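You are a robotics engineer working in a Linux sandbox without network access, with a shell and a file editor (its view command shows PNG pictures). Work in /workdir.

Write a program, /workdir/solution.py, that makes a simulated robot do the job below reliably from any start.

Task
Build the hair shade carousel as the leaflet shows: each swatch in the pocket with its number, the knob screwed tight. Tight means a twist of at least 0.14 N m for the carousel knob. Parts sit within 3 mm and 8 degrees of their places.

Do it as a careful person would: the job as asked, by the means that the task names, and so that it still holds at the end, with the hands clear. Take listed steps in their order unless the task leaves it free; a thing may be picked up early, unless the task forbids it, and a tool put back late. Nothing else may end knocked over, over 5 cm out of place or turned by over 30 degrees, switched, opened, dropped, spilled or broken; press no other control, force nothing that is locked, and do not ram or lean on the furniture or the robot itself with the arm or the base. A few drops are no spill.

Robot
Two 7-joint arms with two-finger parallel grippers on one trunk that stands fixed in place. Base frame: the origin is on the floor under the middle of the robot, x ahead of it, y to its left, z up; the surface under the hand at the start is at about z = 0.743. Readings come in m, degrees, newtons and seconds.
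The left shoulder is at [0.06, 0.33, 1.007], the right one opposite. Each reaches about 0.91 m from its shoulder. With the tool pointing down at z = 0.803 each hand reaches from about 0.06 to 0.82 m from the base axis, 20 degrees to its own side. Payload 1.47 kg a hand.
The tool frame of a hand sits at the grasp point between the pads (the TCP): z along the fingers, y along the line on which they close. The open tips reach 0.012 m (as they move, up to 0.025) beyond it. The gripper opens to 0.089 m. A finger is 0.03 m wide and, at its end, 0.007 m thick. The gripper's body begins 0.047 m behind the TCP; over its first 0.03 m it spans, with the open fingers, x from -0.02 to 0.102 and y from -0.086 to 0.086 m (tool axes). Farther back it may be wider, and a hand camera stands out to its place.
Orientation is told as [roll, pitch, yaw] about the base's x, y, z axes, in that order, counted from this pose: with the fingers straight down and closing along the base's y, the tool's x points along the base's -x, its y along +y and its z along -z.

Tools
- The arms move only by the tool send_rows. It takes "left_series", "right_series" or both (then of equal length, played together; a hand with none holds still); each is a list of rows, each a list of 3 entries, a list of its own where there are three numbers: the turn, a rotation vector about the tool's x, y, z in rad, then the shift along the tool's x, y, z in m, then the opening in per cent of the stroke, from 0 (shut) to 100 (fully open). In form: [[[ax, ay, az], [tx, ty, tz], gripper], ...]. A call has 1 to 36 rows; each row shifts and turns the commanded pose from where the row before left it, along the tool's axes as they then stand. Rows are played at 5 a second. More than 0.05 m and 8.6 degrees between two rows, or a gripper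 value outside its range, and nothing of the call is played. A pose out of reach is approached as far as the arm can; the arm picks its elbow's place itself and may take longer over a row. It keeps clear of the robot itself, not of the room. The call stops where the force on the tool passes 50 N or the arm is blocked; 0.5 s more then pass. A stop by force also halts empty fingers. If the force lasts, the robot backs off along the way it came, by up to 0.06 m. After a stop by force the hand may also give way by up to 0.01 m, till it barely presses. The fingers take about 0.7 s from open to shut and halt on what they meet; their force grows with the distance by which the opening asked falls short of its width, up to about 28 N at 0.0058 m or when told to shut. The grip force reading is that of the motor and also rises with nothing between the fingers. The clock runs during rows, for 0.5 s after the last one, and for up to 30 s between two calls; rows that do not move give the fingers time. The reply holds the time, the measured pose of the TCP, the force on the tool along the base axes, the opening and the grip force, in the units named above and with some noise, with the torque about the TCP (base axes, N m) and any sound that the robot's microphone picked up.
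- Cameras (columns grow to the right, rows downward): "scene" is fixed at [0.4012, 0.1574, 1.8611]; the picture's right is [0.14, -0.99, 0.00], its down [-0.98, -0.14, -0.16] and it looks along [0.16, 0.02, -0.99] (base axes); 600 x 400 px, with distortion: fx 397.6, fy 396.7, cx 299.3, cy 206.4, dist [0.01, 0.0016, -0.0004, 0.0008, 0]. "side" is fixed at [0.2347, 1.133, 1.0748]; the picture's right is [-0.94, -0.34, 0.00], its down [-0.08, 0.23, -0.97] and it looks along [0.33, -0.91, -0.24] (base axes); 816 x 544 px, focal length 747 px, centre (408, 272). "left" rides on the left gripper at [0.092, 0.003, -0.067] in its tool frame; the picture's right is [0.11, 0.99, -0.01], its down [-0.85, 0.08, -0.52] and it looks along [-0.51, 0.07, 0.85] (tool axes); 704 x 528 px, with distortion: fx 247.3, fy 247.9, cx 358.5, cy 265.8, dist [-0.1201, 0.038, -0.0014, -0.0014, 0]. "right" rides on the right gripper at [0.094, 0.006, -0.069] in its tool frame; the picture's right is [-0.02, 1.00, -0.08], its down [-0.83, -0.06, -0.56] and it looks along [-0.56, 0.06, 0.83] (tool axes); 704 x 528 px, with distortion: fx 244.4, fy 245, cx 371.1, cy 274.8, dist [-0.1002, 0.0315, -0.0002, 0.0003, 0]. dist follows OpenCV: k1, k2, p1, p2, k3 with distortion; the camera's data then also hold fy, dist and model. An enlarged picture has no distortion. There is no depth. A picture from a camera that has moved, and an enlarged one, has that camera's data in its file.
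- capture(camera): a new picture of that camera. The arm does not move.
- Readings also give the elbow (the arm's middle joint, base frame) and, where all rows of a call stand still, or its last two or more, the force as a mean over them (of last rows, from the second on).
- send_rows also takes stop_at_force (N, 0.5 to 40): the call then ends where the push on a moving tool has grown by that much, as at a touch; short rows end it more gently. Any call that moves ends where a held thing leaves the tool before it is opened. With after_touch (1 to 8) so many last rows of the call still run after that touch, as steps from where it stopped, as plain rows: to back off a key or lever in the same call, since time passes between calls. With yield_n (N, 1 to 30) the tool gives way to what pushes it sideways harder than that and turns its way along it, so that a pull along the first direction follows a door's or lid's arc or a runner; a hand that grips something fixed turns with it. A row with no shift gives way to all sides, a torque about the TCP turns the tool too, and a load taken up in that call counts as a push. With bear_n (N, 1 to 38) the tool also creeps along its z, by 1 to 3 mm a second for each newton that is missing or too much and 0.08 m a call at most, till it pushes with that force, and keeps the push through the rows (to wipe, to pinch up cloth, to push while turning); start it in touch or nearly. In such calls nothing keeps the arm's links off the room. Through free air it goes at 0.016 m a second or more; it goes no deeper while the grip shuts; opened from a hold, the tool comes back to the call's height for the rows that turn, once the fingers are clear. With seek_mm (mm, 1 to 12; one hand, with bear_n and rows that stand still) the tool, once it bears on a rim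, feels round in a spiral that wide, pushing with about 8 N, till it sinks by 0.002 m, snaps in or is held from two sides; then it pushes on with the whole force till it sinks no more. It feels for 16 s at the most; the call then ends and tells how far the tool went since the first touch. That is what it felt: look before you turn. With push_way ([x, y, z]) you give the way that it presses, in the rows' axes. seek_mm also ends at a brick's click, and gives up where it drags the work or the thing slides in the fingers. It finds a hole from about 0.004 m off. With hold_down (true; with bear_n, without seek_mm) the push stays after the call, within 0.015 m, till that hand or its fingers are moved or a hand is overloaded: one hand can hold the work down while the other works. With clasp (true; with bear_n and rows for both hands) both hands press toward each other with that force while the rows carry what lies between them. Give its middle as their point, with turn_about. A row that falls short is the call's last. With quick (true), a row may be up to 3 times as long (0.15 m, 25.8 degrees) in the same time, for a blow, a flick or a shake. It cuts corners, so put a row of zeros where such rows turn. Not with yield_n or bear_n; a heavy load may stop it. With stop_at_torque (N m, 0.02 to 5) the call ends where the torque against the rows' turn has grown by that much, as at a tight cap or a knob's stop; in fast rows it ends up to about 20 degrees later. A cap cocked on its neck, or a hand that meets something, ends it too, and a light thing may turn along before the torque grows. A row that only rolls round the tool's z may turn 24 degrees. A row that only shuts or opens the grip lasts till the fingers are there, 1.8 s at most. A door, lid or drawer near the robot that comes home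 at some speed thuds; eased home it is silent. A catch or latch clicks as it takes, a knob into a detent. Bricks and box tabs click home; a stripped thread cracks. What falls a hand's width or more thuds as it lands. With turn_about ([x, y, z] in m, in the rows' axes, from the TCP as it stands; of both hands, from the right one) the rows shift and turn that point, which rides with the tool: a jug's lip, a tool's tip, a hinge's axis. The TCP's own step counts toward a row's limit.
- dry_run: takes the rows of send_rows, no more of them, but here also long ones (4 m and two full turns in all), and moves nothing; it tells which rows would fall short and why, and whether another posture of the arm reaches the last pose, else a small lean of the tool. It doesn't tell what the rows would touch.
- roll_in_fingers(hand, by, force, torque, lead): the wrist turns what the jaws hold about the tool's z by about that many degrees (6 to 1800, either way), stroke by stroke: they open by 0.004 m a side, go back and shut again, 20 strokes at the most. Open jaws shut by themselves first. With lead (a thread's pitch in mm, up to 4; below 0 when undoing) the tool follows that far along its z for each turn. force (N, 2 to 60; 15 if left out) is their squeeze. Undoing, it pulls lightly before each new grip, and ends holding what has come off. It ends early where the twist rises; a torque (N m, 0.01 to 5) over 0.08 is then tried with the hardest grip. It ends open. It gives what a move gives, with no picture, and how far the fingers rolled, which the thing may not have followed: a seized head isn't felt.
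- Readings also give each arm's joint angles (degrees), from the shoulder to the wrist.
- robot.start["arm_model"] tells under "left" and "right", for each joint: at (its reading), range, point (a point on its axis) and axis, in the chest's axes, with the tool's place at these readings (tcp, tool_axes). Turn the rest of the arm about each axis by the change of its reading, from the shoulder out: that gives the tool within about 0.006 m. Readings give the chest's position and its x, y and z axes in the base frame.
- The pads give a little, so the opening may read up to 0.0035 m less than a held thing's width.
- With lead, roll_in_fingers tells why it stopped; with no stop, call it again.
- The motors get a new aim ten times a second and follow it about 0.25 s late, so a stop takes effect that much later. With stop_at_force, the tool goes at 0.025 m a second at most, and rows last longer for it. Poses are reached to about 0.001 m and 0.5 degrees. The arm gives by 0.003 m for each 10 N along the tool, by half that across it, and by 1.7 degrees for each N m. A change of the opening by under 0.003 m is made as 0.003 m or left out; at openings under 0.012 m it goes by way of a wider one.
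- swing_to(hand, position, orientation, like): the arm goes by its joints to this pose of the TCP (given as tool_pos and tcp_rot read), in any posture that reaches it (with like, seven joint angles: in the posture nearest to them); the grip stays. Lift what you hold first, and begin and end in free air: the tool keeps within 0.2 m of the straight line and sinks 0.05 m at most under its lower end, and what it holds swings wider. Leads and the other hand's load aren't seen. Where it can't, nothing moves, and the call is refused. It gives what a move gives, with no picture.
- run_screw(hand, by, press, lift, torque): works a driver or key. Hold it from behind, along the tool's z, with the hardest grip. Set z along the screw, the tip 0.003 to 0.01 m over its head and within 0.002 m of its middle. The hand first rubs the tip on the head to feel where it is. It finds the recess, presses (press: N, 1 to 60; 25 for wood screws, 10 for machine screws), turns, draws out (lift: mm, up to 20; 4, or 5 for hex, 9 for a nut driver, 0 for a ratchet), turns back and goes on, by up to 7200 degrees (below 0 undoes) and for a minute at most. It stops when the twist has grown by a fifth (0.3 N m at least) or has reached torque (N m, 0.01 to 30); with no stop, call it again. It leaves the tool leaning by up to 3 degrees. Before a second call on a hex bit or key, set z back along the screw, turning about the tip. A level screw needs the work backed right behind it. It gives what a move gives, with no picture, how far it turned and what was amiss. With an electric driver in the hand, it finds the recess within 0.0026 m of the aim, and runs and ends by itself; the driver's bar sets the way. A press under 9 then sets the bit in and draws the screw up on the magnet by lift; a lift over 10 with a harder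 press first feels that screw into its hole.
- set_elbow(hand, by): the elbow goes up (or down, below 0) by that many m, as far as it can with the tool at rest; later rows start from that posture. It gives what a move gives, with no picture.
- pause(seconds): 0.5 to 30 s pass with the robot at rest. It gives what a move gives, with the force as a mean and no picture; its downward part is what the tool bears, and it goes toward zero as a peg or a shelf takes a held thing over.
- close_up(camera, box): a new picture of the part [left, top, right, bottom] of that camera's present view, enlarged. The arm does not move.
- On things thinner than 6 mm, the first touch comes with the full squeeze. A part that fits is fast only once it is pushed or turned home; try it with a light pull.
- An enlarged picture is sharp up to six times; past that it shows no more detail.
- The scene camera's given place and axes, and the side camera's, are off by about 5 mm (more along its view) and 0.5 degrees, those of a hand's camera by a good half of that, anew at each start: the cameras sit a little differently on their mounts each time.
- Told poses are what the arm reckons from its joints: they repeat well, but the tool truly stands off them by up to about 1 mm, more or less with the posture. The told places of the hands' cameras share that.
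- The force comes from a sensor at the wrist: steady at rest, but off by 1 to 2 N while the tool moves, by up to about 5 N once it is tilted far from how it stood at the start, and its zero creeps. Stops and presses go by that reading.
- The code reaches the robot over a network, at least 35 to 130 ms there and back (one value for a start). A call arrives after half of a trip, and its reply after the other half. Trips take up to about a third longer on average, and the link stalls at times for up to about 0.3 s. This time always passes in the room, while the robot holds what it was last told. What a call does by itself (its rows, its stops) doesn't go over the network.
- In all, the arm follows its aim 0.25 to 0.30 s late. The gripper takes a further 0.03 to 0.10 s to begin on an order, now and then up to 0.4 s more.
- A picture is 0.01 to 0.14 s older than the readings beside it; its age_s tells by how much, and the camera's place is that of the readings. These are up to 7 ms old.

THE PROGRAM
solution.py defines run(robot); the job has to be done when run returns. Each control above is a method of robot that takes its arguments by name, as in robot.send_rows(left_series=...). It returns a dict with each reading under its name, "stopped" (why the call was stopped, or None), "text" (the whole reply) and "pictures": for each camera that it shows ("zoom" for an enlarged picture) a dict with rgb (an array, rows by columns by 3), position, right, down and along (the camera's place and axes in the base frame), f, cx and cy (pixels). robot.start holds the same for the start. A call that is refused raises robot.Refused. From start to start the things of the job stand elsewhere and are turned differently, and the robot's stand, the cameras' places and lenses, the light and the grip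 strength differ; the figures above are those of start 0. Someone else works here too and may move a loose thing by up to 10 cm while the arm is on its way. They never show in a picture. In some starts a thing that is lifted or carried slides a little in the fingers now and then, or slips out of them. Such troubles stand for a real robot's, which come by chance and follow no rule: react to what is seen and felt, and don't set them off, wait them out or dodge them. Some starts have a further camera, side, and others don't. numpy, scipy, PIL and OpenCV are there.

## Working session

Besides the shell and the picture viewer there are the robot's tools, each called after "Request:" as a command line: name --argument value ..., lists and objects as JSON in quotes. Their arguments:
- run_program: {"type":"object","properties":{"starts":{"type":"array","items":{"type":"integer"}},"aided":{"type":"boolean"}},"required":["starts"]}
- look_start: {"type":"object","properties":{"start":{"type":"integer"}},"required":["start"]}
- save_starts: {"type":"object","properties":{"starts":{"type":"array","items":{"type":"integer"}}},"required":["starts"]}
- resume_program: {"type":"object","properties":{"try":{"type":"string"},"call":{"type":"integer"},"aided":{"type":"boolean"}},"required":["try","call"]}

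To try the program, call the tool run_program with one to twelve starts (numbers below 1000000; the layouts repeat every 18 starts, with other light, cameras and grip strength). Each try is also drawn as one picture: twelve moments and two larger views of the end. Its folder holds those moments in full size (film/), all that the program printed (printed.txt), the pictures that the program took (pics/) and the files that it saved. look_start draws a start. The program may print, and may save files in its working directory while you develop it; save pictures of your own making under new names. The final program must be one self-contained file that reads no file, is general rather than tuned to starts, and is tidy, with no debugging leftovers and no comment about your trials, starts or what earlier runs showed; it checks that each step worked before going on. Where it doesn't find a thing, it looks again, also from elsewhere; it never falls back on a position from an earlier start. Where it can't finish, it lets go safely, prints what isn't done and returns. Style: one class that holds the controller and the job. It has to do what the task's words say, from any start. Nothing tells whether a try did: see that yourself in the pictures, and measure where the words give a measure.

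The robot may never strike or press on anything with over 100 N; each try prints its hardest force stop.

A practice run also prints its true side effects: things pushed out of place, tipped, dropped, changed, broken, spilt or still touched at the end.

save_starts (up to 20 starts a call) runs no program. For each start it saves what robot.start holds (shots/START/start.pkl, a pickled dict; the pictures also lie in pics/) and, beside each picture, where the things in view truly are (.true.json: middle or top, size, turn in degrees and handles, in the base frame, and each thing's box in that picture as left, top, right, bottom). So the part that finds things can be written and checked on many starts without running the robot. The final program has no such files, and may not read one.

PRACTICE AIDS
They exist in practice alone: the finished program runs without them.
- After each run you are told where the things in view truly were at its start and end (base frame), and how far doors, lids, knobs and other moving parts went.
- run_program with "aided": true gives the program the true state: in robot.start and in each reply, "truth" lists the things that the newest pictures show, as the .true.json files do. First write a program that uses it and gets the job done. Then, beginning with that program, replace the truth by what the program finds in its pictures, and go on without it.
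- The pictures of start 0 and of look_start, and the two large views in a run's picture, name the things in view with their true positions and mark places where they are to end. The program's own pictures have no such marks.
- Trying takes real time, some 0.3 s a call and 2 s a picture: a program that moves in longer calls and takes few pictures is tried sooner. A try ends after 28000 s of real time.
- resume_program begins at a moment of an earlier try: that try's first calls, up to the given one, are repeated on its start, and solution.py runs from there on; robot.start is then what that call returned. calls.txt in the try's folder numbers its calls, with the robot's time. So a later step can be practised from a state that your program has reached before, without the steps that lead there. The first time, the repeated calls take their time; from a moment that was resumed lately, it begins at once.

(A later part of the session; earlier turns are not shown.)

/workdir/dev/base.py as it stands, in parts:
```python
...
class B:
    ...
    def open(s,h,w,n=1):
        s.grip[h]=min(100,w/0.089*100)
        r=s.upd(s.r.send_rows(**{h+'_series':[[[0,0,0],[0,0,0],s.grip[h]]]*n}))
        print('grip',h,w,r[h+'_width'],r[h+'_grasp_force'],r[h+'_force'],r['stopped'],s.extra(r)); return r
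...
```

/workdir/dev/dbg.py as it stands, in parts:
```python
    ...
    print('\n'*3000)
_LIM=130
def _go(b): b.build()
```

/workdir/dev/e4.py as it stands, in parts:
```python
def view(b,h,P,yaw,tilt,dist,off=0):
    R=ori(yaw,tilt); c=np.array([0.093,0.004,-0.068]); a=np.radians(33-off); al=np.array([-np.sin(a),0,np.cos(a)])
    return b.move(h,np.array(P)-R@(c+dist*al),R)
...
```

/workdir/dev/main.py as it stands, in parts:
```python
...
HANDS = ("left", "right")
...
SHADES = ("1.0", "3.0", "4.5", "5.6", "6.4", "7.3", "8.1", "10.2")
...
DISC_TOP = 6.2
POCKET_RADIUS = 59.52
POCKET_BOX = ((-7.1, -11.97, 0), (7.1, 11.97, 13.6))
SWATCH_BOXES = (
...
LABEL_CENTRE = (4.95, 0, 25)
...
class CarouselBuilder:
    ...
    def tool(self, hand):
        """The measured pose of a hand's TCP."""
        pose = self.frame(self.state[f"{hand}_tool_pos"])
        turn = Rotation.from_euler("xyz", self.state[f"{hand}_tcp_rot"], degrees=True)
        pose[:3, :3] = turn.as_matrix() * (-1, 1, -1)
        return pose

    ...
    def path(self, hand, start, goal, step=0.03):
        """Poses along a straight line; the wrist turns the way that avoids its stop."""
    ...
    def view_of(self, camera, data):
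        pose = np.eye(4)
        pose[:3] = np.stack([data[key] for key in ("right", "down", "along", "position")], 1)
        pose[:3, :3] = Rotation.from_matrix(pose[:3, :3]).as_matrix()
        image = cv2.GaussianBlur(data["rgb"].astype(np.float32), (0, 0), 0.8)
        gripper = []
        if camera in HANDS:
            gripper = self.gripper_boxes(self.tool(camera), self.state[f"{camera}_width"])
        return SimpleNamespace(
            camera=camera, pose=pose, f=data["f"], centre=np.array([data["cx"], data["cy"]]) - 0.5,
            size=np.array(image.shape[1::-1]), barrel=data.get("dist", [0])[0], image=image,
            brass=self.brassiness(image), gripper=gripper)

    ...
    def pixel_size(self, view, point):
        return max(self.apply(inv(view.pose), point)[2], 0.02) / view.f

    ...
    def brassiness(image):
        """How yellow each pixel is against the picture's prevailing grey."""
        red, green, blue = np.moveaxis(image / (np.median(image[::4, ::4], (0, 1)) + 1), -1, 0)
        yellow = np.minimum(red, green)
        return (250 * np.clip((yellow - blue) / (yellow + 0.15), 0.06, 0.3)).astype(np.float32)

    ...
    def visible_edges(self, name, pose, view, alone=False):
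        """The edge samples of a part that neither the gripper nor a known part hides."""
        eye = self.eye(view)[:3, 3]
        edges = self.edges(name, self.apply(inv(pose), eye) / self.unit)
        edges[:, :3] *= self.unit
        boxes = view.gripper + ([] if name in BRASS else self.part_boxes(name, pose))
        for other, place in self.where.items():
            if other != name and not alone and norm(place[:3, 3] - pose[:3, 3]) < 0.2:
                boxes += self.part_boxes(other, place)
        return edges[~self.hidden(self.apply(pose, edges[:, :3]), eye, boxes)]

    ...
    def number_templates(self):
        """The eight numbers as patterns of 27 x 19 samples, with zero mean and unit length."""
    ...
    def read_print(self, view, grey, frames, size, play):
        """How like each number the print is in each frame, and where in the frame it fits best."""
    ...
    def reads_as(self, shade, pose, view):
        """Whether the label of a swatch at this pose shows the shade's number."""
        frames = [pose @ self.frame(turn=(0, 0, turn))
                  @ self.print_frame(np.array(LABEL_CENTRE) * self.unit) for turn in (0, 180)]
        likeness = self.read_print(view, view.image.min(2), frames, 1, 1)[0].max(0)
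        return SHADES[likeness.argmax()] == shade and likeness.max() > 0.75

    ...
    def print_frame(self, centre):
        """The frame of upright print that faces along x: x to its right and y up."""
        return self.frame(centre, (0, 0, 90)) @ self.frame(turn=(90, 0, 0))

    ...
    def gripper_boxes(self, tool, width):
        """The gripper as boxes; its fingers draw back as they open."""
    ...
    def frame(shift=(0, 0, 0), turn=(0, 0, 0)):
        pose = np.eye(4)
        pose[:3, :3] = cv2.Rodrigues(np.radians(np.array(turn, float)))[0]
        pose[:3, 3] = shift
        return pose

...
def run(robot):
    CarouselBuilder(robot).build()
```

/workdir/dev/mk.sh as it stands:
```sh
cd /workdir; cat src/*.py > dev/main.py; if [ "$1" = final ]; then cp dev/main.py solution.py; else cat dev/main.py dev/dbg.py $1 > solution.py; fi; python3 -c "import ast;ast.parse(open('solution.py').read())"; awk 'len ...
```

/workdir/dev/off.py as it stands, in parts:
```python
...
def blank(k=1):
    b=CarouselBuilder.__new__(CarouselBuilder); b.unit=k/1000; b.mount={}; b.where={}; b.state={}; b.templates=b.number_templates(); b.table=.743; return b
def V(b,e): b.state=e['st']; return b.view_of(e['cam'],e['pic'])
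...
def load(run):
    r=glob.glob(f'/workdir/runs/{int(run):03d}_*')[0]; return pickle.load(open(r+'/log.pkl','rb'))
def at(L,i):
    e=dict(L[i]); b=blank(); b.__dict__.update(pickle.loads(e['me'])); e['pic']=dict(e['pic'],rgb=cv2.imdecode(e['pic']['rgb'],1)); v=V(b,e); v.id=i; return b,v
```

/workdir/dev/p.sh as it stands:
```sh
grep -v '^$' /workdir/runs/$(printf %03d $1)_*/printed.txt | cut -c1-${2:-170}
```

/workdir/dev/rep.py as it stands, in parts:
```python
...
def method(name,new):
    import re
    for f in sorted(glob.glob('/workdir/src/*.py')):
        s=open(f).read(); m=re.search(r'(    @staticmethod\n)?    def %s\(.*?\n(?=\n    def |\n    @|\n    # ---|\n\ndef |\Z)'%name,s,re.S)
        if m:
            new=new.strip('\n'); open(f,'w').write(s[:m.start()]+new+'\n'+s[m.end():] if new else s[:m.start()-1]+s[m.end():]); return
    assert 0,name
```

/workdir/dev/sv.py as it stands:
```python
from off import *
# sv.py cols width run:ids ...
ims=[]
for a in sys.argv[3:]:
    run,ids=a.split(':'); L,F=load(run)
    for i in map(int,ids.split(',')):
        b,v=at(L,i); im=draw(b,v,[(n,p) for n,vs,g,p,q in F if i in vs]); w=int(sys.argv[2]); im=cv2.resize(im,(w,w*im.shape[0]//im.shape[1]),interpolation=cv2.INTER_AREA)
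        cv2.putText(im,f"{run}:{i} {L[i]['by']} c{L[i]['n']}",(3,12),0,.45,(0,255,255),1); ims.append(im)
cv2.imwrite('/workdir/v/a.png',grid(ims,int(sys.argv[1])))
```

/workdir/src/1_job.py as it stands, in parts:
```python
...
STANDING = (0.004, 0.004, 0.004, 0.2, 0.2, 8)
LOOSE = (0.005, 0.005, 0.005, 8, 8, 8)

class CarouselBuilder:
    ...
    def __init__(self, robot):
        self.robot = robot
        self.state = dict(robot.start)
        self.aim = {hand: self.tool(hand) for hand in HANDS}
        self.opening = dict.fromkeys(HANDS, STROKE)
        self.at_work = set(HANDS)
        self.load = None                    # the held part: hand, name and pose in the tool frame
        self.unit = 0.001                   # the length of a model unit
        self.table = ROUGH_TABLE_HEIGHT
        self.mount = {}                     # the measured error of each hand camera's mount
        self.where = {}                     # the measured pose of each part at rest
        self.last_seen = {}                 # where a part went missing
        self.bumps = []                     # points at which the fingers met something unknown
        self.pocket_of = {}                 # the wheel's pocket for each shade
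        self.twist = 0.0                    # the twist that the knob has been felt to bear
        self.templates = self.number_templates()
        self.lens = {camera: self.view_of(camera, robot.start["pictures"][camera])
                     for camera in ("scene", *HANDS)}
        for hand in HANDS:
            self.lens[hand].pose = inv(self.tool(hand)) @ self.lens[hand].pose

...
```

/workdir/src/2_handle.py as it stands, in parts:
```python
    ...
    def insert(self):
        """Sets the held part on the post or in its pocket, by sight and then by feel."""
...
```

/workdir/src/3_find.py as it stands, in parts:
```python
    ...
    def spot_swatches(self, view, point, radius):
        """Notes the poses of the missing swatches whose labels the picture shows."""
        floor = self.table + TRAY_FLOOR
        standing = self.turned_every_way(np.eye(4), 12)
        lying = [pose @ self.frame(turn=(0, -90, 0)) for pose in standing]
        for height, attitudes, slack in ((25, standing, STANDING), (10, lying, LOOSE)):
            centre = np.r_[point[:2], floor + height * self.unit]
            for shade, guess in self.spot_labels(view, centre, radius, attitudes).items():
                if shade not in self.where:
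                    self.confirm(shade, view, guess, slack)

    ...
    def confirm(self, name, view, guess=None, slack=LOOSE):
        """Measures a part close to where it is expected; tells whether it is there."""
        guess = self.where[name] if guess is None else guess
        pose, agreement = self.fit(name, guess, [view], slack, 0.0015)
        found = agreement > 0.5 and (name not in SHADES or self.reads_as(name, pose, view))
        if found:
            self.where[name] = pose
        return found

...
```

```bash
cd /workdir && python3 - <<'E'
import sys; sys.path.insert(0,'dev'); from rep import *
rep("POCKET_RADIUS = 59.52","POCKET_RADIUS = 62.0")
rep("POCKET_BOX = ((-7.1, -11.97, 0), (7.1, 11.97, 13.6))","POCKET_BOX = ((-6.85, -12.0, 0), (6.85, 12.0, 13.6))")
E
sh dev/p.sh 15 150 | head -150; ls runs/015*
```

```text
STEP size_up_parts call 0 t 0.0 cpu 1
  scan wheel v1 0.47 [670.5 588.  745.2] tilt 0.0 ERR [-1.5  1.  -1.8] ttilt 0
  fit wheel v[2, 3, 4, 5, 6] calibrate q0.86 [671.8 586.9 748.1] tilt 0.1 ERR [-0.2 -0.1  0. ] ttilt 0
  fit wheel v[2, 3, 4, 5, 6] calibrate q0.86 [671.8 586.9 748.1] tilt 0.1 ERR [-0.2 -0.1 -0. ] ttilt 0
  cal left 0.936 [0.187, 0.187, 0.032] [ 1.6 -1.7  0.9] [-0.26, -0.08, 0.56] [2, 3, 4, 5, 6, 7, 0, 1]
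STEP set_out_foot call 15 t 56.2 cpu 23
  scan foot v8 0.84 [561.  232.5 745.8] tilt 0.0 ERR [1.  0.5 2.5] ttilt 0
  fit foot v[9, 10] measure q0.93 [559.4 231.9 743.5] tilt 0.1 ERR [-0.6 -0.1  0.2] ttilt 0
  plan foot left spin 0 lean 0 [-0.  -0.  55.8]
  fit foot v[11] look_again q0.97 [560.2 232.  743.7] tilt 0.2 ERR [0.3 0.  0.4] ttilt 0
  lower 30 left 0.0 F [-0.1, -0.6, 0.4] w 0.0231
  fit foot v[12] sight_load q0.94 [401.7 128.5 766.4] tilt 1.2 ERR [ 1.4 -0.7  0.1] ttilt 0
  stop 37 stopped in row 16 (left hand): the force on the tool changed by as much as was asked; the 
  lower 37 left 8.1 F [-0.1, -0.5, -8.2] w 0.0112
  fit foot v[13] measure q0.90 [402.7 127.4 744.3] tilt 0.1 ERR [ 0.7 -0.7  1. ] ttilt 0
STEP install ring call 42 t 106.4 cpu 26
  scan ring v15 0.70 [532.6 613.4 746.5] tilt 0.0 ERR [ 0.6 -0.6 -1.7] ttilt 0
  fit ring v[16, 17] measure q1.00 [532.1 613.5 748.6] tilt 0.0 ERR [ 0.1 -0.5  0.4] ttilt 0
  plan ring left spin 0 lean 0 [-0. -0. 26.]
  fit ring v[18] look_again q1.00 [532.9 614.4 749.3] tilt 0.0 ERR [0.9 0.4 1.1] ttilt 0
  lower 58 left 0.0 F [0.1, -0.4, 0.2] w 0.0469
  fit ring v[19] sight_load q1.00 [402.2 128.2 844.6] tilt 2.0 ERR [0.4 0.1 0.4] ttilt 0
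  fit foot v[20] sight_carousel q0.92 [402.1 128.  743.7] tilt 0.4 ERR [ 0.4 -0.2  0.4] ttilt 0
  lower 66 left 0.0 F [0.9, -2.1, 0.7] w 0.0337
  fit foot v[21] sight_carousel q0.96 [402.3 127.8 743.8] tilt 0.2 ERR [ 0.5 -0.2  0.5] ttilt 0
  fit ring v[22] look_again q0.96 [402.6 128.1 766.7] tilt 0.0 ERR [0.6 0.1 1.5] ttilt 0
STEP install wheel call 71 t 158.1 cpu 29
  plan wheel left spin 0 lean 0 [ 0.  -0.  35.8]
  fit wheel v[23] look_again q0.74 [672.1 587.8 748.7] tilt 0.2 ERR [0.2 0.8 0.7] ttilt 0
  lower 77 left 0.0 F [0.0, -0.4, 0.2] w 0.0439
  fit wheel v[24] sight_load q0.66 [402.9 128.7 844.7] tilt 0.2 ERR [-0.1 -0.2  0.6] ttilt 0
  stop 84 stopped in row 15 (left hand): the force on the tool changed by as much as was asked; the 
  lower 84 left 26.8 F [-0.1, -0.4, -2.1] w 0.0323
  stop 85 stopped in row 3 (left hand): it sank and bears again, or is held from two sides; the comm
  fit wheel v[25] sight_carousel q0.75 [399.8 128.2 775.4] tilt 0.2 ERR [-0.1  0.3  0.3] ttilt 0
STEP install knob call 89 t 201.6 cpu 30
  scan knob v27 0.92 [595.1 494.2 746.5] tilt 0.0 ERR [ 0.1 -0.8 -1.2] ttilt 0
  fit knob v[28, 29] measure q0.99 [595.2 495.  749.1] tilt 0.0 ERR [ 0.2 -0.   1.4] ttilt 0
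  plan knob left spin 0 lean 0 [ 0.  -0.  28.5]
  fit knob v[30] look_again q1.00 [595.1 495.5 749.2] tilt 0.0 ERR [0.1 0.5 1.5] ttilt 0
  lower 105 left 0.0 F [0.4, -0.1, 0.7] w 0.0409
  fit knob v[31] sight_load q0.94 [400.6 127.8 844.8] tilt 0.2 ERR [ 0.5 -0.2  1.1] ttilt 0
  fit wheel v[32] sight_carousel q0.68 [399.9 128.1 776. ] tilt 0.2 ERR [-0.   0.1  0.9] ttilt 0
  stop 113 stopped in row 5 (left hand): the force on the tool changed by as much as was asked; the c
  lower 113 left 12.4 F [0.7, -0.1, 0.8] w 0.0297
  stop 114 stopped in row 3 (left hand): it sank and bears again, or is held from two sides; the comm
  fit wheel v[33] sight_carousel q0.74 [399.8 127.8 775.9] tilt 0.2 ERR [-0.1 -0.2  0.8] ttilt 0
  fit knob v[34] look_again q1.00 [400.6 127.7 815.4] tilt 0.0 ERR [ 0.6 -0.3  1.7] ttilt 0
STEP tighten_knob call 119 t 252.4 cpu 35
  lower 122 left 0.0 F [-0.1, -0.6, 0.5] w 0.0409
  stop 165 stopped in row 20 (left hand): the torque grew by the amount asked; the commanded pose is 
  twist 0.26 steps 6 28.3
  fit knob v[35, 36] measure q0.99 [399.9 127.9 808.3] tilt 0.0 ERR [-0.1 -0.1  0.6] ttilt 0
  scan wheel v37 0.43 [399.8 127.8 775.9] tilt 0.2 ERR [-0.1 -0.2  0.8] ttilt 0
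  fit wheel v[37] measure_carousel q0.86 [399.1 127.9 775.3] tilt 0.2 ERR [-0.9 -0.   0.2] ttilt 0
STEP calibrate_other_hand call 183 t 419.9 cpu 37
  fit wheel v[38, 39, 40, 41, 42, 43] calibrate q0.82 [399.7 128.1 774.6] tilt 0.1 ERR [-0.3  0.  -0.5] ttilt 0
  fit wheel v[38, 39, 40, 41, 42, 43] calibrate q0.82 [399.7 128.1 774.6] tilt 0.1 ERR [-0.3  0.  -0.5] ttilt 0
  cal right 0.935 [0.187, 0.187, 0.032] [-2.4  1.7 -4.2] [0.04, -0.15, -0.07] [2, 3, 4, 5, 6, 7, 0, 1]
STEP install 1.0 call 196 t 449.6 cpu 39
  fit 4.5 v[45] survey_swatches q0.92 [606.5 -17.7 750.4] tilt 0.0 ERR [-3.4 -0.7  2.7] ttilt 0
  fit 3.0 v[45] survey_swatches q0.93 [520.8 -51.5 750.7] tilt 0.1 ERR [-2.2 -0.6  3. ] ttilt 0
  fit 5.6 v[45] survey_swatches q0.94 [560.  -91.4 752.8] tilt 0.1 ERR [-4.1  0.7  5.1] ttilt 0
  fit 7.3 v[45] survey_swatches q0.93 [677.  -47.5 750.5] tilt 0.1 ERR [-4.   0.4  2.9] ttilt 0
  fit 8.1 v[45] survey_swatches q0.93 [ 517.9 -143.4  750.5] tilt 0.1 ERR [-2.1  0.6  2.9] ttilt 0
  fit 1.0 v[45] survey_swatches q0.90 [ 597.1 -180.6  750.1] tilt 0.1 ERR [-1.9  1.4  2.5] ttilt 0
  fit 10.2 v[45] survey_swatches q0.89 [ 721.8 -126.7  751.3] tilt 0.0 ERR [-5.2  1.3  3.6] ttilt 0
  fit 10.2 v[46] survey_swatches q0.86 [ 723.3 -125.7  750.7] tilt 0.1 ERR [-3.7  2.4  3. ] ttilt 0
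  fit 10.2 v[46] survey_swatches q0.60 [546.8 -67.4 770.5] tilt 91.3 ERR [-142.4   67.3  -16.3] ttilt 0
  fit 10.2 v[47] survey_swatches q0.91 [ 724.2 -129.5  751.5] tilt 0.0 ERR [-2.9 -1.5  3.8] ttilt 0
  fit 6.4 v[47] survey_swatches q0.94 [ 618.9 -115.4  750.4] tilt 0.1 ERR [-1.1 -1.3  2.7] ttilt 0
  plan 1.0 right spin -4 lean 0 [-0. -0. 61.]
  fit 1.0 v[48] look_again q0.98 [ 599.4 -181.8  747.9] tilt 0.1 ERR [0.5 0.2 0.2] ttilt 0
  lower 213 left 0.0 F [0.1, 0.3, -0.1] w 0.0307
  fit 1.0 v[49] sight_load q0.98 [427.9 176.4 818.9] tilt 0.1 ERR [-0.1  0.4  0.3] ttilt 0
  fit wheel v[50] sight_carousel q0.61 [399.8 127.8 774.6] tilt 0.1 ERR [-0.2 -0.2 -0.5] ttilt 0
  stop 221 stopped in row 7 (right hand): the force on the tool changed by as much as was asked; the 
  lower 221 left 12.5 F [1.1, 1.6, 1.5] w 0.0241
  fit 1.0 v[51] sight_load q0.99 [428.6 176.8 806.9] tilt 1.4 ERR [ 0.3 -0.1  0.2] ttilt 2
  fit wheel v[52] sight_carousel q0.62 [400.2 127.6 774.5] tilt 0.2 ERR [ 0.2 -0.4 -0.6] ttilt 0
  lower 226 left 0.0 F [0.6, 0.0, 3.3] w 0.0241
  fit wheel v[53] sight_carousel q0.69 [400.  127.7 774.4] tilt 0.2 ERR [-0.  -0.3 -0.7] ttilt 0
  fit 1.0 v[54] look_again q0.99 [429.3 178.1 781.1] tilt 0.7 ERR [0.2 0.7 0.4] ttilt 1
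Setback: swatch 1.0 has not gone home
  plan 1.0 right spin 6 lean 1 [-0. -0. 61.]
  fit 1.0 v[55] look_again q0.99 [429.2 177.9 781. ] tilt 0.6 ERR [-0.   0.5  0.4] ttilt 1
  lower 237 left 0.0 F [0.0, -0.1, 0.2] w 0.0307
  fit 1.0 v[56] sight_load q0.99 [427.5 175.5 818.1] tilt 0.4 ERR [0.6 0.2 0.4] ttilt 0
  fit wheel v[57] sight_carousel q0.60 [400.1 127.6 774.4] tilt 0.1 ERR [ 0.1 -0.4 -0.7] ttilt 0
  lower 245 left 0.0 F [0.7, 0.3, 1.8] w 0.0241
  fit wheel v[58] sight_carousel q0.69 [399.8 127.6 774.5] tilt 0.1 ERR [-0.2 -0.5 -0.6] ttilt 0
  fit 1.0 v[59] look_again q1.00 [429.2 178.3 781.3] tilt 2.7 ERR [0.3 0.7 0.6] ttilt 3
Setback: swatch 1.0 has not gone home
  plan 1.0 right spin 6 lean 3 [-0.  0. 61.]
  fit 1.0 v[60] look_again q0.99 [429.2 178.2 781.2] tilt 2.8 ERR [0.3 0.5 0.5] ttilt 3
  lower 256 left 0.0 F [0.2, 0.1, 0.1] w 0.0307
  fit 1.0 v[61] sight_load q0.99 [427.6 175.5 817.2] tilt 0.4 ERR [0.5 0.3 0.6] ttilt 0
  fit wheel v[62] sight_carousel q0.62 [400.  127.6 774.6] tilt 0.1 ERR [-0.  -0.5 -0.5] ttilt 0
  stop 264 stopped in row 7 (right hand): the force on the tool changed by as much as was asked; the 
  lower 264 left 11.8 F [0.4, 0.2, -0.1] w 0.0241
  fit 1.0 v[63] sight_load q0.98 [428.3 177.1 808.6] tilt 1.8 ERR [0.7 0.1 0.9] ttilt 2
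  fit wheel v[64] sight_carousel q0.60 [400.1 127.7 774.6] tilt 0.1 ERR [ 0.1 -0.3 -0.5] ttilt 0
  stop 269 stopped in row 7 (right hand): the force on the tool changed by as much as was asked; the 
  lower 269 left 11.3 F [0.5, 0.1, 0.0] w 0.0241
  fit wheel v[65] sight_carousel q0.69 [400.  127.4 774.5] tilt 0.2 ERR [ 0.1 -0.7 -0.6] ttilt 0
  fit 1.0 v[66] look_again q0.98 [429.1 177.6 781. ] tilt 0.4 ERR [ 0.3 -0.2  0.3] ttilt 0
STEP install 3.0 call 276 t 607.9 cpu 53
  plan 3.0 right spin -15 lean 0 [-7.  0. 68.]
  fit 3.0 v[67] look_again q0.98 [523.3 -51.5 748.1] tilt 0.2 ERR [ 0.5 -0.6  0.4] ttilt 0
  lower 282 left 0.0 F [0.1, -0.3, 0.4] w 0.0307
  fit 3.0 v[68] sight_load q0.99 [385.2 181.  818.5] tilt 0.9 ERR [-0.2  0.2  0.9] ttilt 1
  fit wheel v[69] sight_carousel q0.65 [400.2 128.  774.5] tilt 0.2 ERR [ 0.3 -0.  -0.6] ttilt 0
  stop 290 stopped in row 7 (right hand): the force on the tool changed by as much as was asked; the 
  lower 290 left 11.6 F [0.2, -0.3, 0.1] w 0.0244
  fit 3.0 v[70] sight_load q0.98 [384.4 183.8 808.7] tilt 2.5 ERR [-0.   0.3 -0. ] ttilt 3
  fit wheel v[71] sight_carousel q0.65 [400.2 127.8 774.3] tilt 0.2 ERR [ 0.2 -0.2 -0.8] ttilt 0
  stop 295 stopped in row 5 (right hand): the force on the tool changed by as much as was asked; the 
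  lower 295 left 13.3 F [0.3, 0.2, 1.1] w 0.0244
  stop 296 stopped in row 3 (right hand): it sank and bears again, or is held from two sides; the com
  fit wheel v[72] sight_carousel q0.72 [400.7 128.  774.2] tilt 0.3 ERR [ 0.8 -0.1 -0.9] ttilt 0
  fit 3.0 v[73] look_again q1.00 [385.7 184.4 780.9] tilt 0.1 ERR [-0.2  0.5  0.2] ttilt 0
Setback: swatch 3.0 has not gone home
  plan 3.0 left spin -52 lean 0 [-7. -0. 68.]
  fit 3.0 v[74] look_again q0.99 [385.8 183.5 781.6] tilt 0.5 ERR [ 0.1 -0.6  0.9] ttilt 0
  lower 309 left 0.0 F [-0.5, -0.1, 0.4] w 0.0307
  fit 3.0 v[75] sight_load q0.98 [386.7 180.8 818.1] tilt 1.5 ERR [ 0.7 -1.2  1.4] ttilt 1
  fit wheel v[76] sight_carousel q0.81 [399.9 127.6 775.4] tilt 0.2 ERR [-0.1 -0.4  0.3] ttilt 0
  lower 317 left 0.0 F [-0.2, 0.7, 1.5] w 0.0244
  fit wheel v[77] sight_carousel q0.83 [399.8 127.2 775.4] tilt 0.2 ERR [-0.2 -0.8  0.3] ttilt 0
  fit 3.0 v[78] look_again q0.99 [385.2 183.1 781.5] tilt 1.0 ERR [ 0.5 -0.5  0.9] ttilt 1
STEP install 4.5 call 322 t 688.0 cpu 58
  plan 4.5 left spin 27 lean 0 [ 7. -0. 68.]
  fit 4.5 v[79] look_again q0.99 [609.8 -17.5 748.4] tilt 0.4 ERR [ 0.1 -0.4  0.8] ttilt 0
  lower 328 left 0.0 F [-0.1, -0.6, 0.5] w 0.0307
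  fit 4.5 v[80] sight_load q0.99 [351.5 155.4 819.4] tilt 1.3 ERR [0.9 0.2 0.8] ttilt 1
  fit wheel v[81] sight_carousel q0.80 [400.1 127.5 775.4] tilt 0.3 ERR [ 0.2 -0.4  0.3] ttilt 0
  stop 336 stopped in row 6 (left hand): the force on the tool changed by as much as was asked; the c
  lower 336 left 11.9 F [0.1, 0.2, 1.1] w 0.0244
  fit 4.5 v[82] sight_load q1.00 [352.1 156.7 809.5] tilt 1.0 ERR [ 0.7 -0.5  0.8] ttilt 1
  fit wheel v[83] sight_carousel q0.80 [400.3 127.3 775.5] tilt 0.3 ERR [ 0.4 -0.6  0.4] ttilt 0
  stop 341 stopped in row 6 (left hand): the force on the tool changed by as much as was asked; the c
  lower 341 left 11.8 F [0.0, -0.5, 0.4] w 0.0244
  fit wheel v[84] sight_carousel q0.83 [400.1 127.3 775.4] tilt 0.2 ERR [ 0.2 -0.7  0.3] ttilt 0
  fit 4.5 v[85] look_again q1.00 [350.6 157.  781.5] tilt 0.4 ERR [ 0.9 -0.1  0.9] ttilt 0
STEP install 5.6 call 348 t 745.0 cpu 61
  plan 5.6 right spin -17 lean 0 [ 7. -0. 68.]
  fit 5.6 v[86] look_again q0.99 [564.1 -92.3 747.8] tilt 0.2 ERR [ 0.2 -0.4  0.1] ttilt 0
  plan 5.6 right spin -17 lean 0 [ 7. -0. 68.]
  fit 5.6 v[87] look_again q0.98 [564.1 -92.1 747.8] tilt 0.2 ERR [ 0.3 -0.2  0.1] ttilt 0
  lower 358 left 0.0 F [0.3, 0.2, -0.1] w 0.0307
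calls.txt
film
film.png
log.pkl
pics
printed.txt
snaps.pkl
solution.py
```

View /workdir/start0/pics/000_side.png

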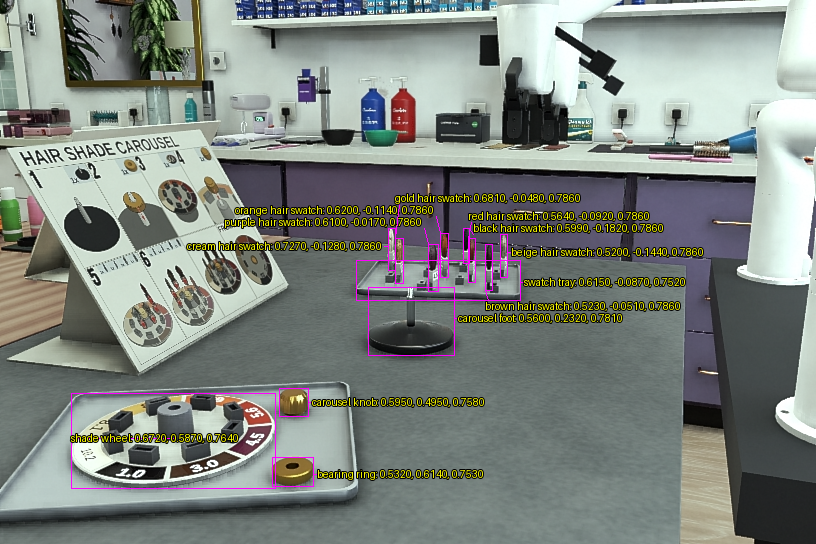

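```bash
cd /workdir && cat > dev/t5.py <<'E'
from off import *
L,F=load(15)
for n,vs,g,p,q in F:
    if n in SHADES and (n=='10.2' or vs[0] in(45,46,47,48,49,54)):
        b,v=at(L,vs[0])
        frames=[p@b.frame(turn=(0,0,t))@b.print_frame(np.array(LABEL_CENTRE)*b.unit) for t in(0,180)]
        print(n,vs,round(q,2),b.read_print(v,v.image.min(2),frames,1,1)[0].max(0),'px',round(b.pixel_size(v,p[:3,3])*1000,2))
E
cd dev && python3 t5.py; python3 sv.py 2 700 15:45,47
```

```text
4.5 [45] 0.92 [0.6  0.66 0.91 0.65 0.58 0.51 0.54 0.3 ] px 0.61
3.0 [45] 0.93 [0.73 0.88 0.65 0.72 0.65 0.56 0.47 0.28] px 0.49
5.6 [45] 0.94 [0.63 0.71 0.65 0.87 0.74 0.44 0.57 0.36] px 0.57
7.3 [45] 0.93 [0.63 0.59 0.54 0.47 0.5  0.87 0.56 0.27] px 0.74
8.1 [45] 0.93 [0.34 0.45 0.54 0.54 0.66 0.5  0.88 0.53] px 0.53
1.0 [45] 0.9 [0.85 0.68 0.58 0.59 0.52 0.55 0.38 0.26] px 0.67
10.2 [45] 0.89 [0.27 0.17 0.27 0.26 0.43 0.21 0.46 0.74] px 0.84
10.2 [46] 0.86 [0.21 0.15 0.24 0.24 0.39 0.15 0.4  0.69] px 0.8
10.2 [46] 0.6 [0.38 0.38 0.44 0.41 0.42 0.28 0.32 0.6 ] px 0.5
10.2 [47] 0.91 [0.26 0.17 0.25 0.25 0.41 0.18 0.46 0.86] px 0.59
6.4 [47] 0.94 [0.46 0.54 0.55 0.67 0.88 0.4  0.63 0.49] px 0.57
1.0 [48] 0.98 [0.98 0.78 0.57 0.66 0.5  0.65 0.38 0.31] px 0.15
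1.0 [49] 0.98 [0.97 0.78 0.57 0.66 0.49 0.66 0.36 0.3 ] px 0.16
1.0 [54] 0.99 [0.98 0.79 0.58 0.68 0.51 0.65 0.38 0.32] px 0.15
10.2 [123] 0.98 [0.29 0.25 0.27 0.29 0.47 0.22 0.46 0.97] px 0.15
10.2 [124] 0.97 [0.29 0.25 0.34 0.3  0.47 0.23 0.47 0.98] px 0.16
10.2 [126] 0.98 [0.29 0.25 0.3  0.3  0.46 0.23 0.46 0.97] px 0.16
10.2 [129] 0.99 [0.29 0.25 0.28 0.29 0.47 0.22 0.47 0.98] px 0.15
10.2 [130] 0.99 [0.31 0.26 0.28 0.3  0.48 0.24 0.48 0.98] px 0.15
10.2 [131] 0.97 [0.3  0.27 0.28 0.3  0.46 0.25 0.47 0.98] px 0.16
10.2 [133] 0.96 [0.31 0.26 0.28 0.3  0.46 0.25 0.46 0.97] px 0.16
10.2 [136] 0.98 [0.31 0.26 0.28 0.3  0.48 0.25 0.47 0.98] px 0.15
```

View /workdir/v/a.png

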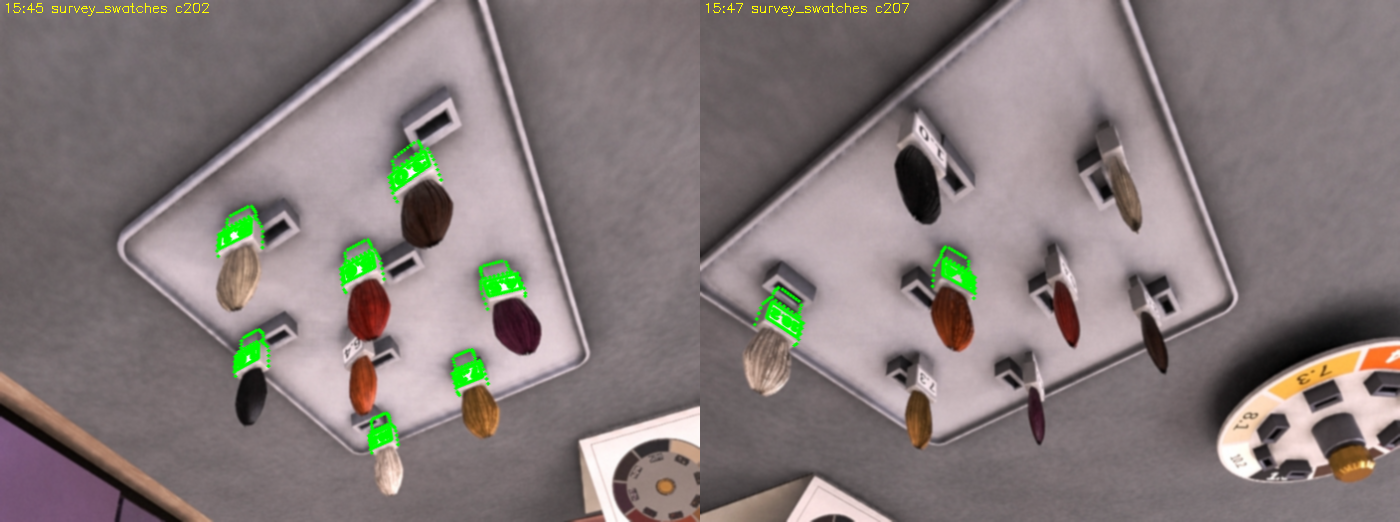

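```bash
cd /workdir && python3 - <<'E'
import sys; sys.path.insert(0,'dev'); from rep import *
rep('''        found = agreement > 0.5 and (name not in SHADES or self.reads_as(name, pose, view))
        if found:
            self.where[name] = pose
        return found''','''        found = self.is_shown(name, pose, view, agreement)
        if found:
            self.where[name] = pose
        return found''')
rep('''        found = agreement > 0.5 and (name not in SHADES or self.reads_as(name, pose, view))
        return pose if found else None''','''        return pose if self.is_shown(name, pose, view, agreement) else None''')
method('reads_as','''
    def is_shown(self, name, pose, view, agreement):
        """Whether a fit is to be believed; a swatch also has to show its own number."""
        if name not in SHADES:
            return agreement > 0.5
        frames = [pose @ self.frame(turn=(0, 0, turn))
                  @ self.print_frame(np.array(LABEL_CENTRE) * self.unit) for turn in (0, 180)]
        likeness = self.read_print(view, view.image.min(2), frames, 1, 1)[0].max(0)
        return SHADES[likeness.argmax()] == name and likeness.max() + agreement / 2 > 1.08
''')
rep('''        gripper = []
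        if camera in HANDS:
            gripper = self.gripper_boxes(self.tool(camera), self.state[f"{camera}_width"])
''','''        gripper, held = [], {}
        if camera in HANDS:
            gripper = self.gripper_boxes(self.tool(camera), self.state[f"{camera}_width"])
        if self.load:
            held = {self.load.name: self.tool(self.load.hand) @ self.load.grip}
''')
rep("brass=self.brassiness(image), gripper=gripper)","brass=self.brassiness(image), gripper=gripper, held=held)")
rep("        for other, place in self.where.items():\n            if other != name and not alone","        for other, place in {**self.where, **view.held}.items():\n            if other != name and not alone")
rep("((25, standing, STANDING), (10, lying, LOOSE))","((25, standing, ON_TRAY), (10, lying, LOOSE))")
rep("LOOSE = (0.005","ON_TRAY = (0.004, 0.004, 0.0006, 0.2, 0.2, 8)\nLOOSE = (0.005")
rep("""        self.templates = self.number_templates()
""","""        self.idle_twist = 0.0               # what the wrist read before the last grip
        self.scene = None                   # the scene camera's last picture
        self.templates = self.number_templates()
""")
E
sed -i 's/b.table=.743; return b/b.table=.743; b.load=None; return b/' dev/off.py
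sed -i 's/_LIM=130/_LIM=170/' dev/dbg.py; sh dev/mk.sh
```

```text
1408 dev/main.py
```

Request:
run_program --starts '[1,2,3,4,5,6]' --aided true

```text
start 1: the program ran to its end; ended at 1490 s after 590 calls; force stops 0; side effects: none; picture: runs/016_start1/film.png
truly, at the start (base frame, m): carousel foot middle [0.552, 0.086, 0.783], turned 8.0 degrees; bearing ring middle [0.502, 0.517, 0.755], turned 147.0 degrees; shade wheel middle [0.656, 0.484, 0.766], turned -8.0 degrees; black hair swatch middle [0.595, -0.143, 0.788], turned -72.0 degrees; brown hair swatch middle [0.749, -0.202, 0.788], turned -65.0 degrees; purple hair swatch middle [0.515, -0.142, 0.788], turned -88.0 degrees; red hair swatch middle [0.665, -0.205, 0.788], turned -89.0 degrees; orange hair swatch middle [0.615, -0.27, 0.788], turned 105.0 degrees; gold hair swatch middle [0.543, -0.226, 0.788], turned -78.0 degrees; beige hair swatch middle [0.717, -0.112, 0.788], turned -81.0 degrees; cream hair swatch middle [0.667, -0.116, 0.788], turned 91.0 degrees; carousel knob middle [0.559, 0.407, 0.761], turned -166.0 degrees; swatch tray middle [0.644, -0.182, 0.754], turned -76.0 degrees
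truly, at the end (base frame, m): carousel foot middle [0.408, 0.12, 0.783], turned 7.0 degrees; bearing ring middle [0.408, 0.12, 0.773], turned 88.0 degrees; shade wheel middle [0.408, 0.12, 0.793], turned -60.0 degrees; black hair swatch middle [0.358, 0.091, 0.821], turned -60.0 degrees; brown hair swatch middle [0.393, 0.064, 0.821], turned -15.0 degrees; purple hair swatch middle [0.437, 0.07, 0.821], turned 30.0 degrees; red hair swatch middle [0.464, 0.105, 0.821], turned -105.0 degrees; orange hair swatch middle [0.459, 0.148, 0.821], turned 120.0 degrees; gold hair swatch middle [0.423, 0.176, 0.821], turned -15.0 degrees; beige hair swatch middle [0.379, 0.17, 0.821], turned -150.0 degrees; cream hair swatch middle [0.352, 0.135, 0.821], turned 75.0 degrees; carousel knob middle [0.408, 0.12, 0.82], turned 16.0 degrees; carousel tray middle [0.634, 0.489, 0.752], turned -82.0 degrees; shade carousel leaflet middle [0.89, 0.154, 0.878], turned -89.0 degrees

start 2: the program ran to its end; ended at 1605 s after 587 calls; force stops 0; side effects: none; picture: runs/016_start2/film.png
truly, at the start (base frame, m): carousel foot middle [0.682, 0.179, 0.774], turned 61.0 degrees; bearing ring middle [0.664, 0.617, 0.744], turned -105.0 degrees; shade wheel middle [0.74, 0.508, 0.756], turned 29.0 degrees; black hair swatch middle [0.752, -0.14, 0.779], turned 100.0 degrees; brown hair swatch middle [0.824, -0.196, 0.779], turned -75.0 degrees; purple hair swatch middle [0.595, -0.163, 0.779], turned 104.0 degrees; red hair swatch middle [0.66, -0.113, 0.779], turned -74.0 degrees; orange hair swatch middle [0.69, -0.194, 0.779], turned 100.0 degrees; gold hair swatch middle [0.584, -0.076, 0.779], turned -70.0 degrees; beige hair swatch middle [0.72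, -0.068, 0.779], turned 98.0 degrees; cream hair swatch middle [0.787, -0.102, 0.779], turned -71.0 degrees; carousel knob middle [0.605, 0.544, 0.75], turned 75.0 degrees; swatch tray middle [0.71, -0.138, 0.744], turned -83.0 degrees
truly, at the end (base frame, m): carousel foot middle [0.429, 0.124, 0.774], turned 32.0 degrees; bearing ring middle [0.428, 0.125, 0.763], turned -106.0 degrees; shade wheel middle [0.429, 0.124, 0.785], turned -15.0 degrees; black hair swatch middle [0.413, 0.066, 0.814], turned 165.0 degrees; brown hair swatch middle [0.459, 0.072, 0.814], turned 30.0 degrees; purple hair swatch middle [0.488, 0.109, 0.814], turned 75.0 degrees; red hair swatch middle [0.482, 0.155, 0.814], turned -60.0 degrees; orange hair swatch middle [0.445, 0.183, 0.814], turned 165.0 degrees; gold hair swatch middle [0.398, 0.177, 0.814], turned 30.0 degrees; beige hair swatch middle [0.37, 0.14, 0.814], turned 75.0 degrees; cream hair swatch middle [0.376, 0.094, 0.814], turned -60.0 degrees; carousel knob middle [0.429, 0.124, 0.813], turned 135.0 degrees; carousel tray middle [0.709, 0.521, 0.741], turned -124.0 degrees

start 3: the program ran to its end; ended at 1532 s after 591 calls; force stops 0; side effects: none; picture: runs/016_start3/film.png
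truly, at the start (base frame, m): carousel foot middle [0.628, 0.09, 0.775], turned 27.0 degrees; bearing ring middle [0.551, 0.506, 0.743], turned -124.0 degrees; shade wheel middle [0.645, 0.406, 0.756], turned -53.0 degrees; black hair swatch middle [0.663, -0.185, 0.781], turned 91.0 degrees; brown hair swatch middle [0.655, -0.1, 0.781], turned -84.0 degrees; purple hair swatch middle [0.606, -0.255, 0.781], turned 90.0 degrees; red hair swatch middle [0.591, -0.165, 0.781], turned -76.0 degrees; orange hair swatch middle [0.524, -0.219, 0.781], turned -102.0 degrees; gold hair swatch middle [0.727, -0.16, 0.781], turned 98.0 degrees; beige hair swatch middle [0.529, -0.079, 0.781], turned 82.0 degrees; cream hair swatch middle [0.741, -0.256, 0.781], turned -90.0 degrees; carousel knob middle [0.515, 0.396, 0.75], turned -172.0 degrees; swatch tray middle [0.643, -0.178, 0.743], turned -90.0 degrees
truly, at the end (base frame, m): carousel foot middle [0.406, 0.123, 0.775], turned 27.0 degrees; bearing ring middle [0.406, 0.123, 0.763], turned -117.0 degrees; shade wheel middle [0.407, 0.123, 0.786], turned -103.0 degrees; black hair swatch middle [0.344, 0.139, 0.817], turned 76.0 degrees; brown hair swatch middle [0.352, 0.09, 0.817], turned -58.0 degrees; purple hair swatch middle [0.392, 0.061, 0.817], turned 167.0 degrees; red hair swatch middle [0.44, 0.069, 0.817], turned 32.0 degrees; orange hair swatch middle [0.469, 0.109, 0.817], turned -103.0 degrees; gold hair swatch middle [0.461, 0.157, 0.817], turned 122.0 degrees; beige hair swatch middle [0.421, 0.186, 0.817], turned 167.0 degrees; cream hair swatch middle [0.373, 0.178, 0.817], turned 32.0 degrees; carousel knob middle [0.406, 0.123, 0.816], turned 114.0 degrees; swatch tray middle [0.643,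 -0.178, 0.743], turned -90.0 degrees

start 4: the program ran to its end; ended at 1136 s after 445 calls; force stops 0; side effects: none; picture: runs/016_start4/film.png
truly, at the start (base frame, m): carousel foot middle [0.645, 0.071, 0.785], turned 107.0 degrees; bearing ring middle [0.55, 0.389, 0.753], turned -87.0 degrees; shade wheel middle [0.683, 0.427, 0.765], turned 163.0 degrees; black hair swatch middle [0.591, -0.242, 0.79], turned 82.0 degrees; brown hair swatch middle [0.643, -0.177, 0.79], turned 48.0 degrees; purple hair swatch middle [0.592, -0.169, 0.79], turned 52.0 degrees; red hair swatch middle [0.627, -0.101, 0.79], turned 48.0 degrees; orange hair swatch middle [0.787, -0.21, 0.79], turned -114.0 degrees; gold hair swatch middle [0.673, -0.217, 0.79], turned -118.0 degrees; beige hair swatch middle [0.736, -0.301, 0.79], turned 67.0 degrees; cream hair swatch middle [0.715, -0.123, 0.79], turned 80.0 degrees; carousel knob middle [0.603, 0.3, 0.759], turned 92.0 degrees; swatch tray middle [0.678, -0.193, 0.753], turned -113.0 degrees
truly, at the end (base frame, m): carousel foot middle [0.412, 0.12, 0.785], turned 108.0 degrees; bearing ring middle [0.412, 0.12, 0.773], turned -120.0 degrees; shade wheel middle [0.589, 0.332, 0.784], turned 147.0 degrees; black hair swatch middle [0.591, -0.242, 0.79], turned 82.0 degrees; brown hair swatch middle [0.643, -0.177, 0.79], turned 48.0 degrees; purple hair swatch middle [0.592, -0.169, 0.79], turned 52.0 degrees; red hair swatch middle [0.627, -0.101, 0.79], turned 48.0 degrees; orange hair swatch middle [0.787, -0.21, 0.79], turned -114.0 degrees; gold hair swatch middle [0.673, -0.217, 0.79], turned -118.0 degrees; beige hair swatch middle [0.736, -0.301, 0.79], turned 67.0 degrees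; cream hair swatch middle [0.715, -0.123, 0.79], turned 80.0 degrees; carousel knob middle [0.603, 0.302, 0.761], turned 91.0 degrees; carousel tray middle [0.648, 0.421, 0.75], turned -56.0 degrees

start 5: the program ran to its end; ended at 1569 s after 652 calls; force stops 0; side effects: none; picture: runs/016_start5/film.png
truly, at the start (base frame, m): carousel foot middle [0.667, 0.086, 0.784], turned 55.0 degrees; bearing ring middle [0.641, 0.41, 0.752], turned 17.0 degrees; shade wheel middle [0.792, 0.418, 0.764], turned -147.0 degrees; black hair swatch middle [0.603, -0.248, 0.789], turned -97.0 degrees; brown hair swatch middle [0.577, -0.156, 0.789], turned 107.0 degrees; purple hair swatch middle [0.722, -0.243, 0.789], turned 88.0 degrees; red hair swatch middle [0.776, -0.317, 0.789], turned -87.0 degrees; orange hair swatch middle [0.773, -0.204, 0.789], turned -97.0 degrees; gold hair swatch middle [0.655, -0.29, 0.789], turned -93.0 degrees; beige hair swatch middle [0.706, -0.159, 0.789], turned -82.0 degrees; cream hair swatch middle [0.674, -0.18, 0.789], turned -81.0 degrees; carousel knob middle [0.677, 0.329, 0.758], turned -43.0 degrees; swatch tray middle [0.693, -0.216, 0.752], turned -92.0 degrees
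truly, at the end (base frame, m): carousel foot middle [0.47, 0.142, 0.784], turned 32.0 degrees; bearing ring middle [0.47, 0.142, 0.772], turned -48.0 degrees; shade wheel middle [0.47, 0.142, 0.794], turned 80.0 degrees; black hair swatch middle [0.531, 0.132, 0.824], turned -100.0 degrees; brown hair swatch middle [0.413, -0.069, 0.784], turned 119.0 degrees; purple hair swatch middle [0.48, 0.203, 0.824], turned -10.0 degrees; red hair swatch middle [0.434, 0.194, 0.824], turned -145.0 degrees; orange hair swatch middle [0.408, 0.153, 0.824], turned -100.0 degrees; gold hair swatch middle [0.419, 0.107, 0.824], turned -55.0 degrees; beige hair swatch middle [0.459, 0.081, 0.824], turned 170.0 degrees; cream hair swatch middle [0.506, 0.091, 0.824], turned -145.0 degrees; carousel knob middle [0.47, 0.142, 0.823], turned -99.0 degrees; swatch tray middle [0.693, -0.216, 0.752], turned -92.0 degrees

start 6: the program ran to its end; ended at 1555 s after 591 calls; force stops 0; side effects: none; picture: runs/016_start6/film.png
truly, at the start (base frame, m): carousel foot middle [0.604, 0.125, 0.776], turned -123.0 degrees; bearing ring middle [0.462, 0.505, 0.745], turned -3.0 degrees; shade wheel middle [0.611, 0.445, 0.757], turned 110.0 degrees; black hair swatch middle [0.514, -0.164, 0.782], turned 98.0 degrees; brown hair swatch middle [0.712, -0.07, 0.782], turned -100.0 degrees; purple hair swatch middle [0.579, -0.106, 0.782], turned 104.0 degrees; red hair swatch middle [0.614, -0.186, 0.782], turned 83.0 degrees; orange hair swatch middle [0.663, -0.17, 0.782], turned 97.0 degrees; gold hair swatch middle [0.646, -0.071, 0.782], turned 107.0 degrees; beige hair swatch middle [0.734, -0.168, 0.782], turned -88.0 degrees; cream hair swatch middle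 [0.527, -0.049, 0.782], turned 91.0 degrees; carousel knob middle [0.472, 0.415, 0.751], turned 104.0 degrees; swatch tray middle [0.63, -0.123, 0.745], turned -89.0 degrees; carousel tray middle [0.576, 0.435, 0.741], turned -100.0 degrees
truly, at the end (base frame, m): carousel foot middle [0.405, 0.12, 0.776], turned -123.0 degrees; bearing ring middle [0.405, 0.121, 0.765], turned -75.0 degrees; shade wheel middle [0.405, 0.12, 0.787], turned 61.0 degrees; black hair swatch middle [0.46, 0.089, 0.818], turned 61.0 degrees; brown hair swatch middle [0.466, 0.138, 0.818], turned -74.0 degrees; purple hair swatch middle [0.436, 0.175, 0.818], turned 151.0 degrees; red hair swatch middle [0.388, 0.181, 0.818], turned -164.0 degrees; orange hair swatch middle [0.35, 0.151, 0.818], turned 61.0 degrees; gold hair swatch middle [0.344, 0.103, 0.818], turned 106.0 degrees; beige hair swatch middle [0.374, 0.065, 0.818], turned -29.0 degrees; cream hair swatch middle [0.423, 0.06, 0.818], turned -165.0 degrees; carousel knob middle [0.405, 0.12, 0.817], turned 0.0 degrees; shade carousel leaflet middle [0.908, 0.136, 0.868], turned -87.0 degrees; swatch tray middle [0.63, -0.123, 0.745], turned -89.0 degrees; carousel tray middle [0.576, 0.435, 0.741], turned -100.0 degrees
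```

```bash
cd /workdir && cat > dev/s.sh <<'E'
# s.sh RUN : setbacks of every start of a run
for d in /workdir/runs/$(printf %03d $1)_*; do echo "== $d pics $(ls $d/pics/*.png 2>/dev/null | wc -l)"; grep -E 'STEP|Setback|Not done|is built|ABORT|CRASH|Error|!!|left the tool' $d/printed.txt | awk '/^STEP/{s=$0;next}{if(s){print s;s=""};print}' | cut -c1-${2:-130} | uniq -c | sed 's/^ *1 //'; done
E
cat > dev/p.sh <<'E'
grep -v '^$' /workdir/runs/$(printf %03d $1)_start$2/printed.txt | cut -c1-${3:-150}
E
python3 - <<'E'
s=open('/workdir/dev/off.py').read()
s=s.replace("""    r=glob.glob(f'/workdir/runs/{int(run):03d}_*')[0];""","""    run=str(run).split('.'); r=glob.glob(f'/workdir/runs/{int(run[0]):03d}_*'+('t'+run[1] if run[1:] else ''))[0];""")
open('/workdir/dev/off.py','w').write(s)
E
sh dev/s.sh 16
```

```text
== /workdir/runs/016_start1 pics 185
STEP install 10.2 call 465 t 1090.1 cpu 138
Setback: swatch 10.2 is not where it was expected
ABORT picture limit
== /workdir/runs/016_start2 pics 185
STEP install 10.2 call 364 t 824.8 cpu 69
Setback: swatch 10.2 is not where it was expected
ABORT picture limit
== /workdir/runs/016_start3 pics 185
STEP install 10.2 call 389 t 856.4 cpu 79
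Setback: swatch 10.2 is not where it was expected
ABORT picture limit
== /workdir/runs/016_start4 pics 185
STEP install wheel call 76 t 177.6 cpu 39
  stop 85 stopped in row 15 (left hand): the held thing left the tool; the commanded pose is now the
Setback: the wheel slipped out of the fingers
      4 Setback: the wheel is nowhere to be seen
ABORT picture limit
== /workdir/runs/016_start5 pics 185
STEP size_up_parts call 0 t 0.0 cpu 1
  !! 2 right hand out of reach, approached as far as the arm can row 8 (row 8: the arm would meet the robot's body; short by 0.01 
STEP install 3.0 call 435 t 895.6 cpu 87
Setback: the left hand does not get to its place
Setback: the carousel is not where it was
Setback: the right hand does not get to its place
ABORT picture limit
== /workdir/runs/016_start6 pics 185
STEP install ring call 47 t 122.3 cpu 34
Setback: the fingers met something on the way to the ring
Setback: the ring is not where it was expected
STEP install 10.2 call 372 t 800.6 cpu 70
Setback: swatch 10.2 is not where it was expected
ABORT picture limit
```

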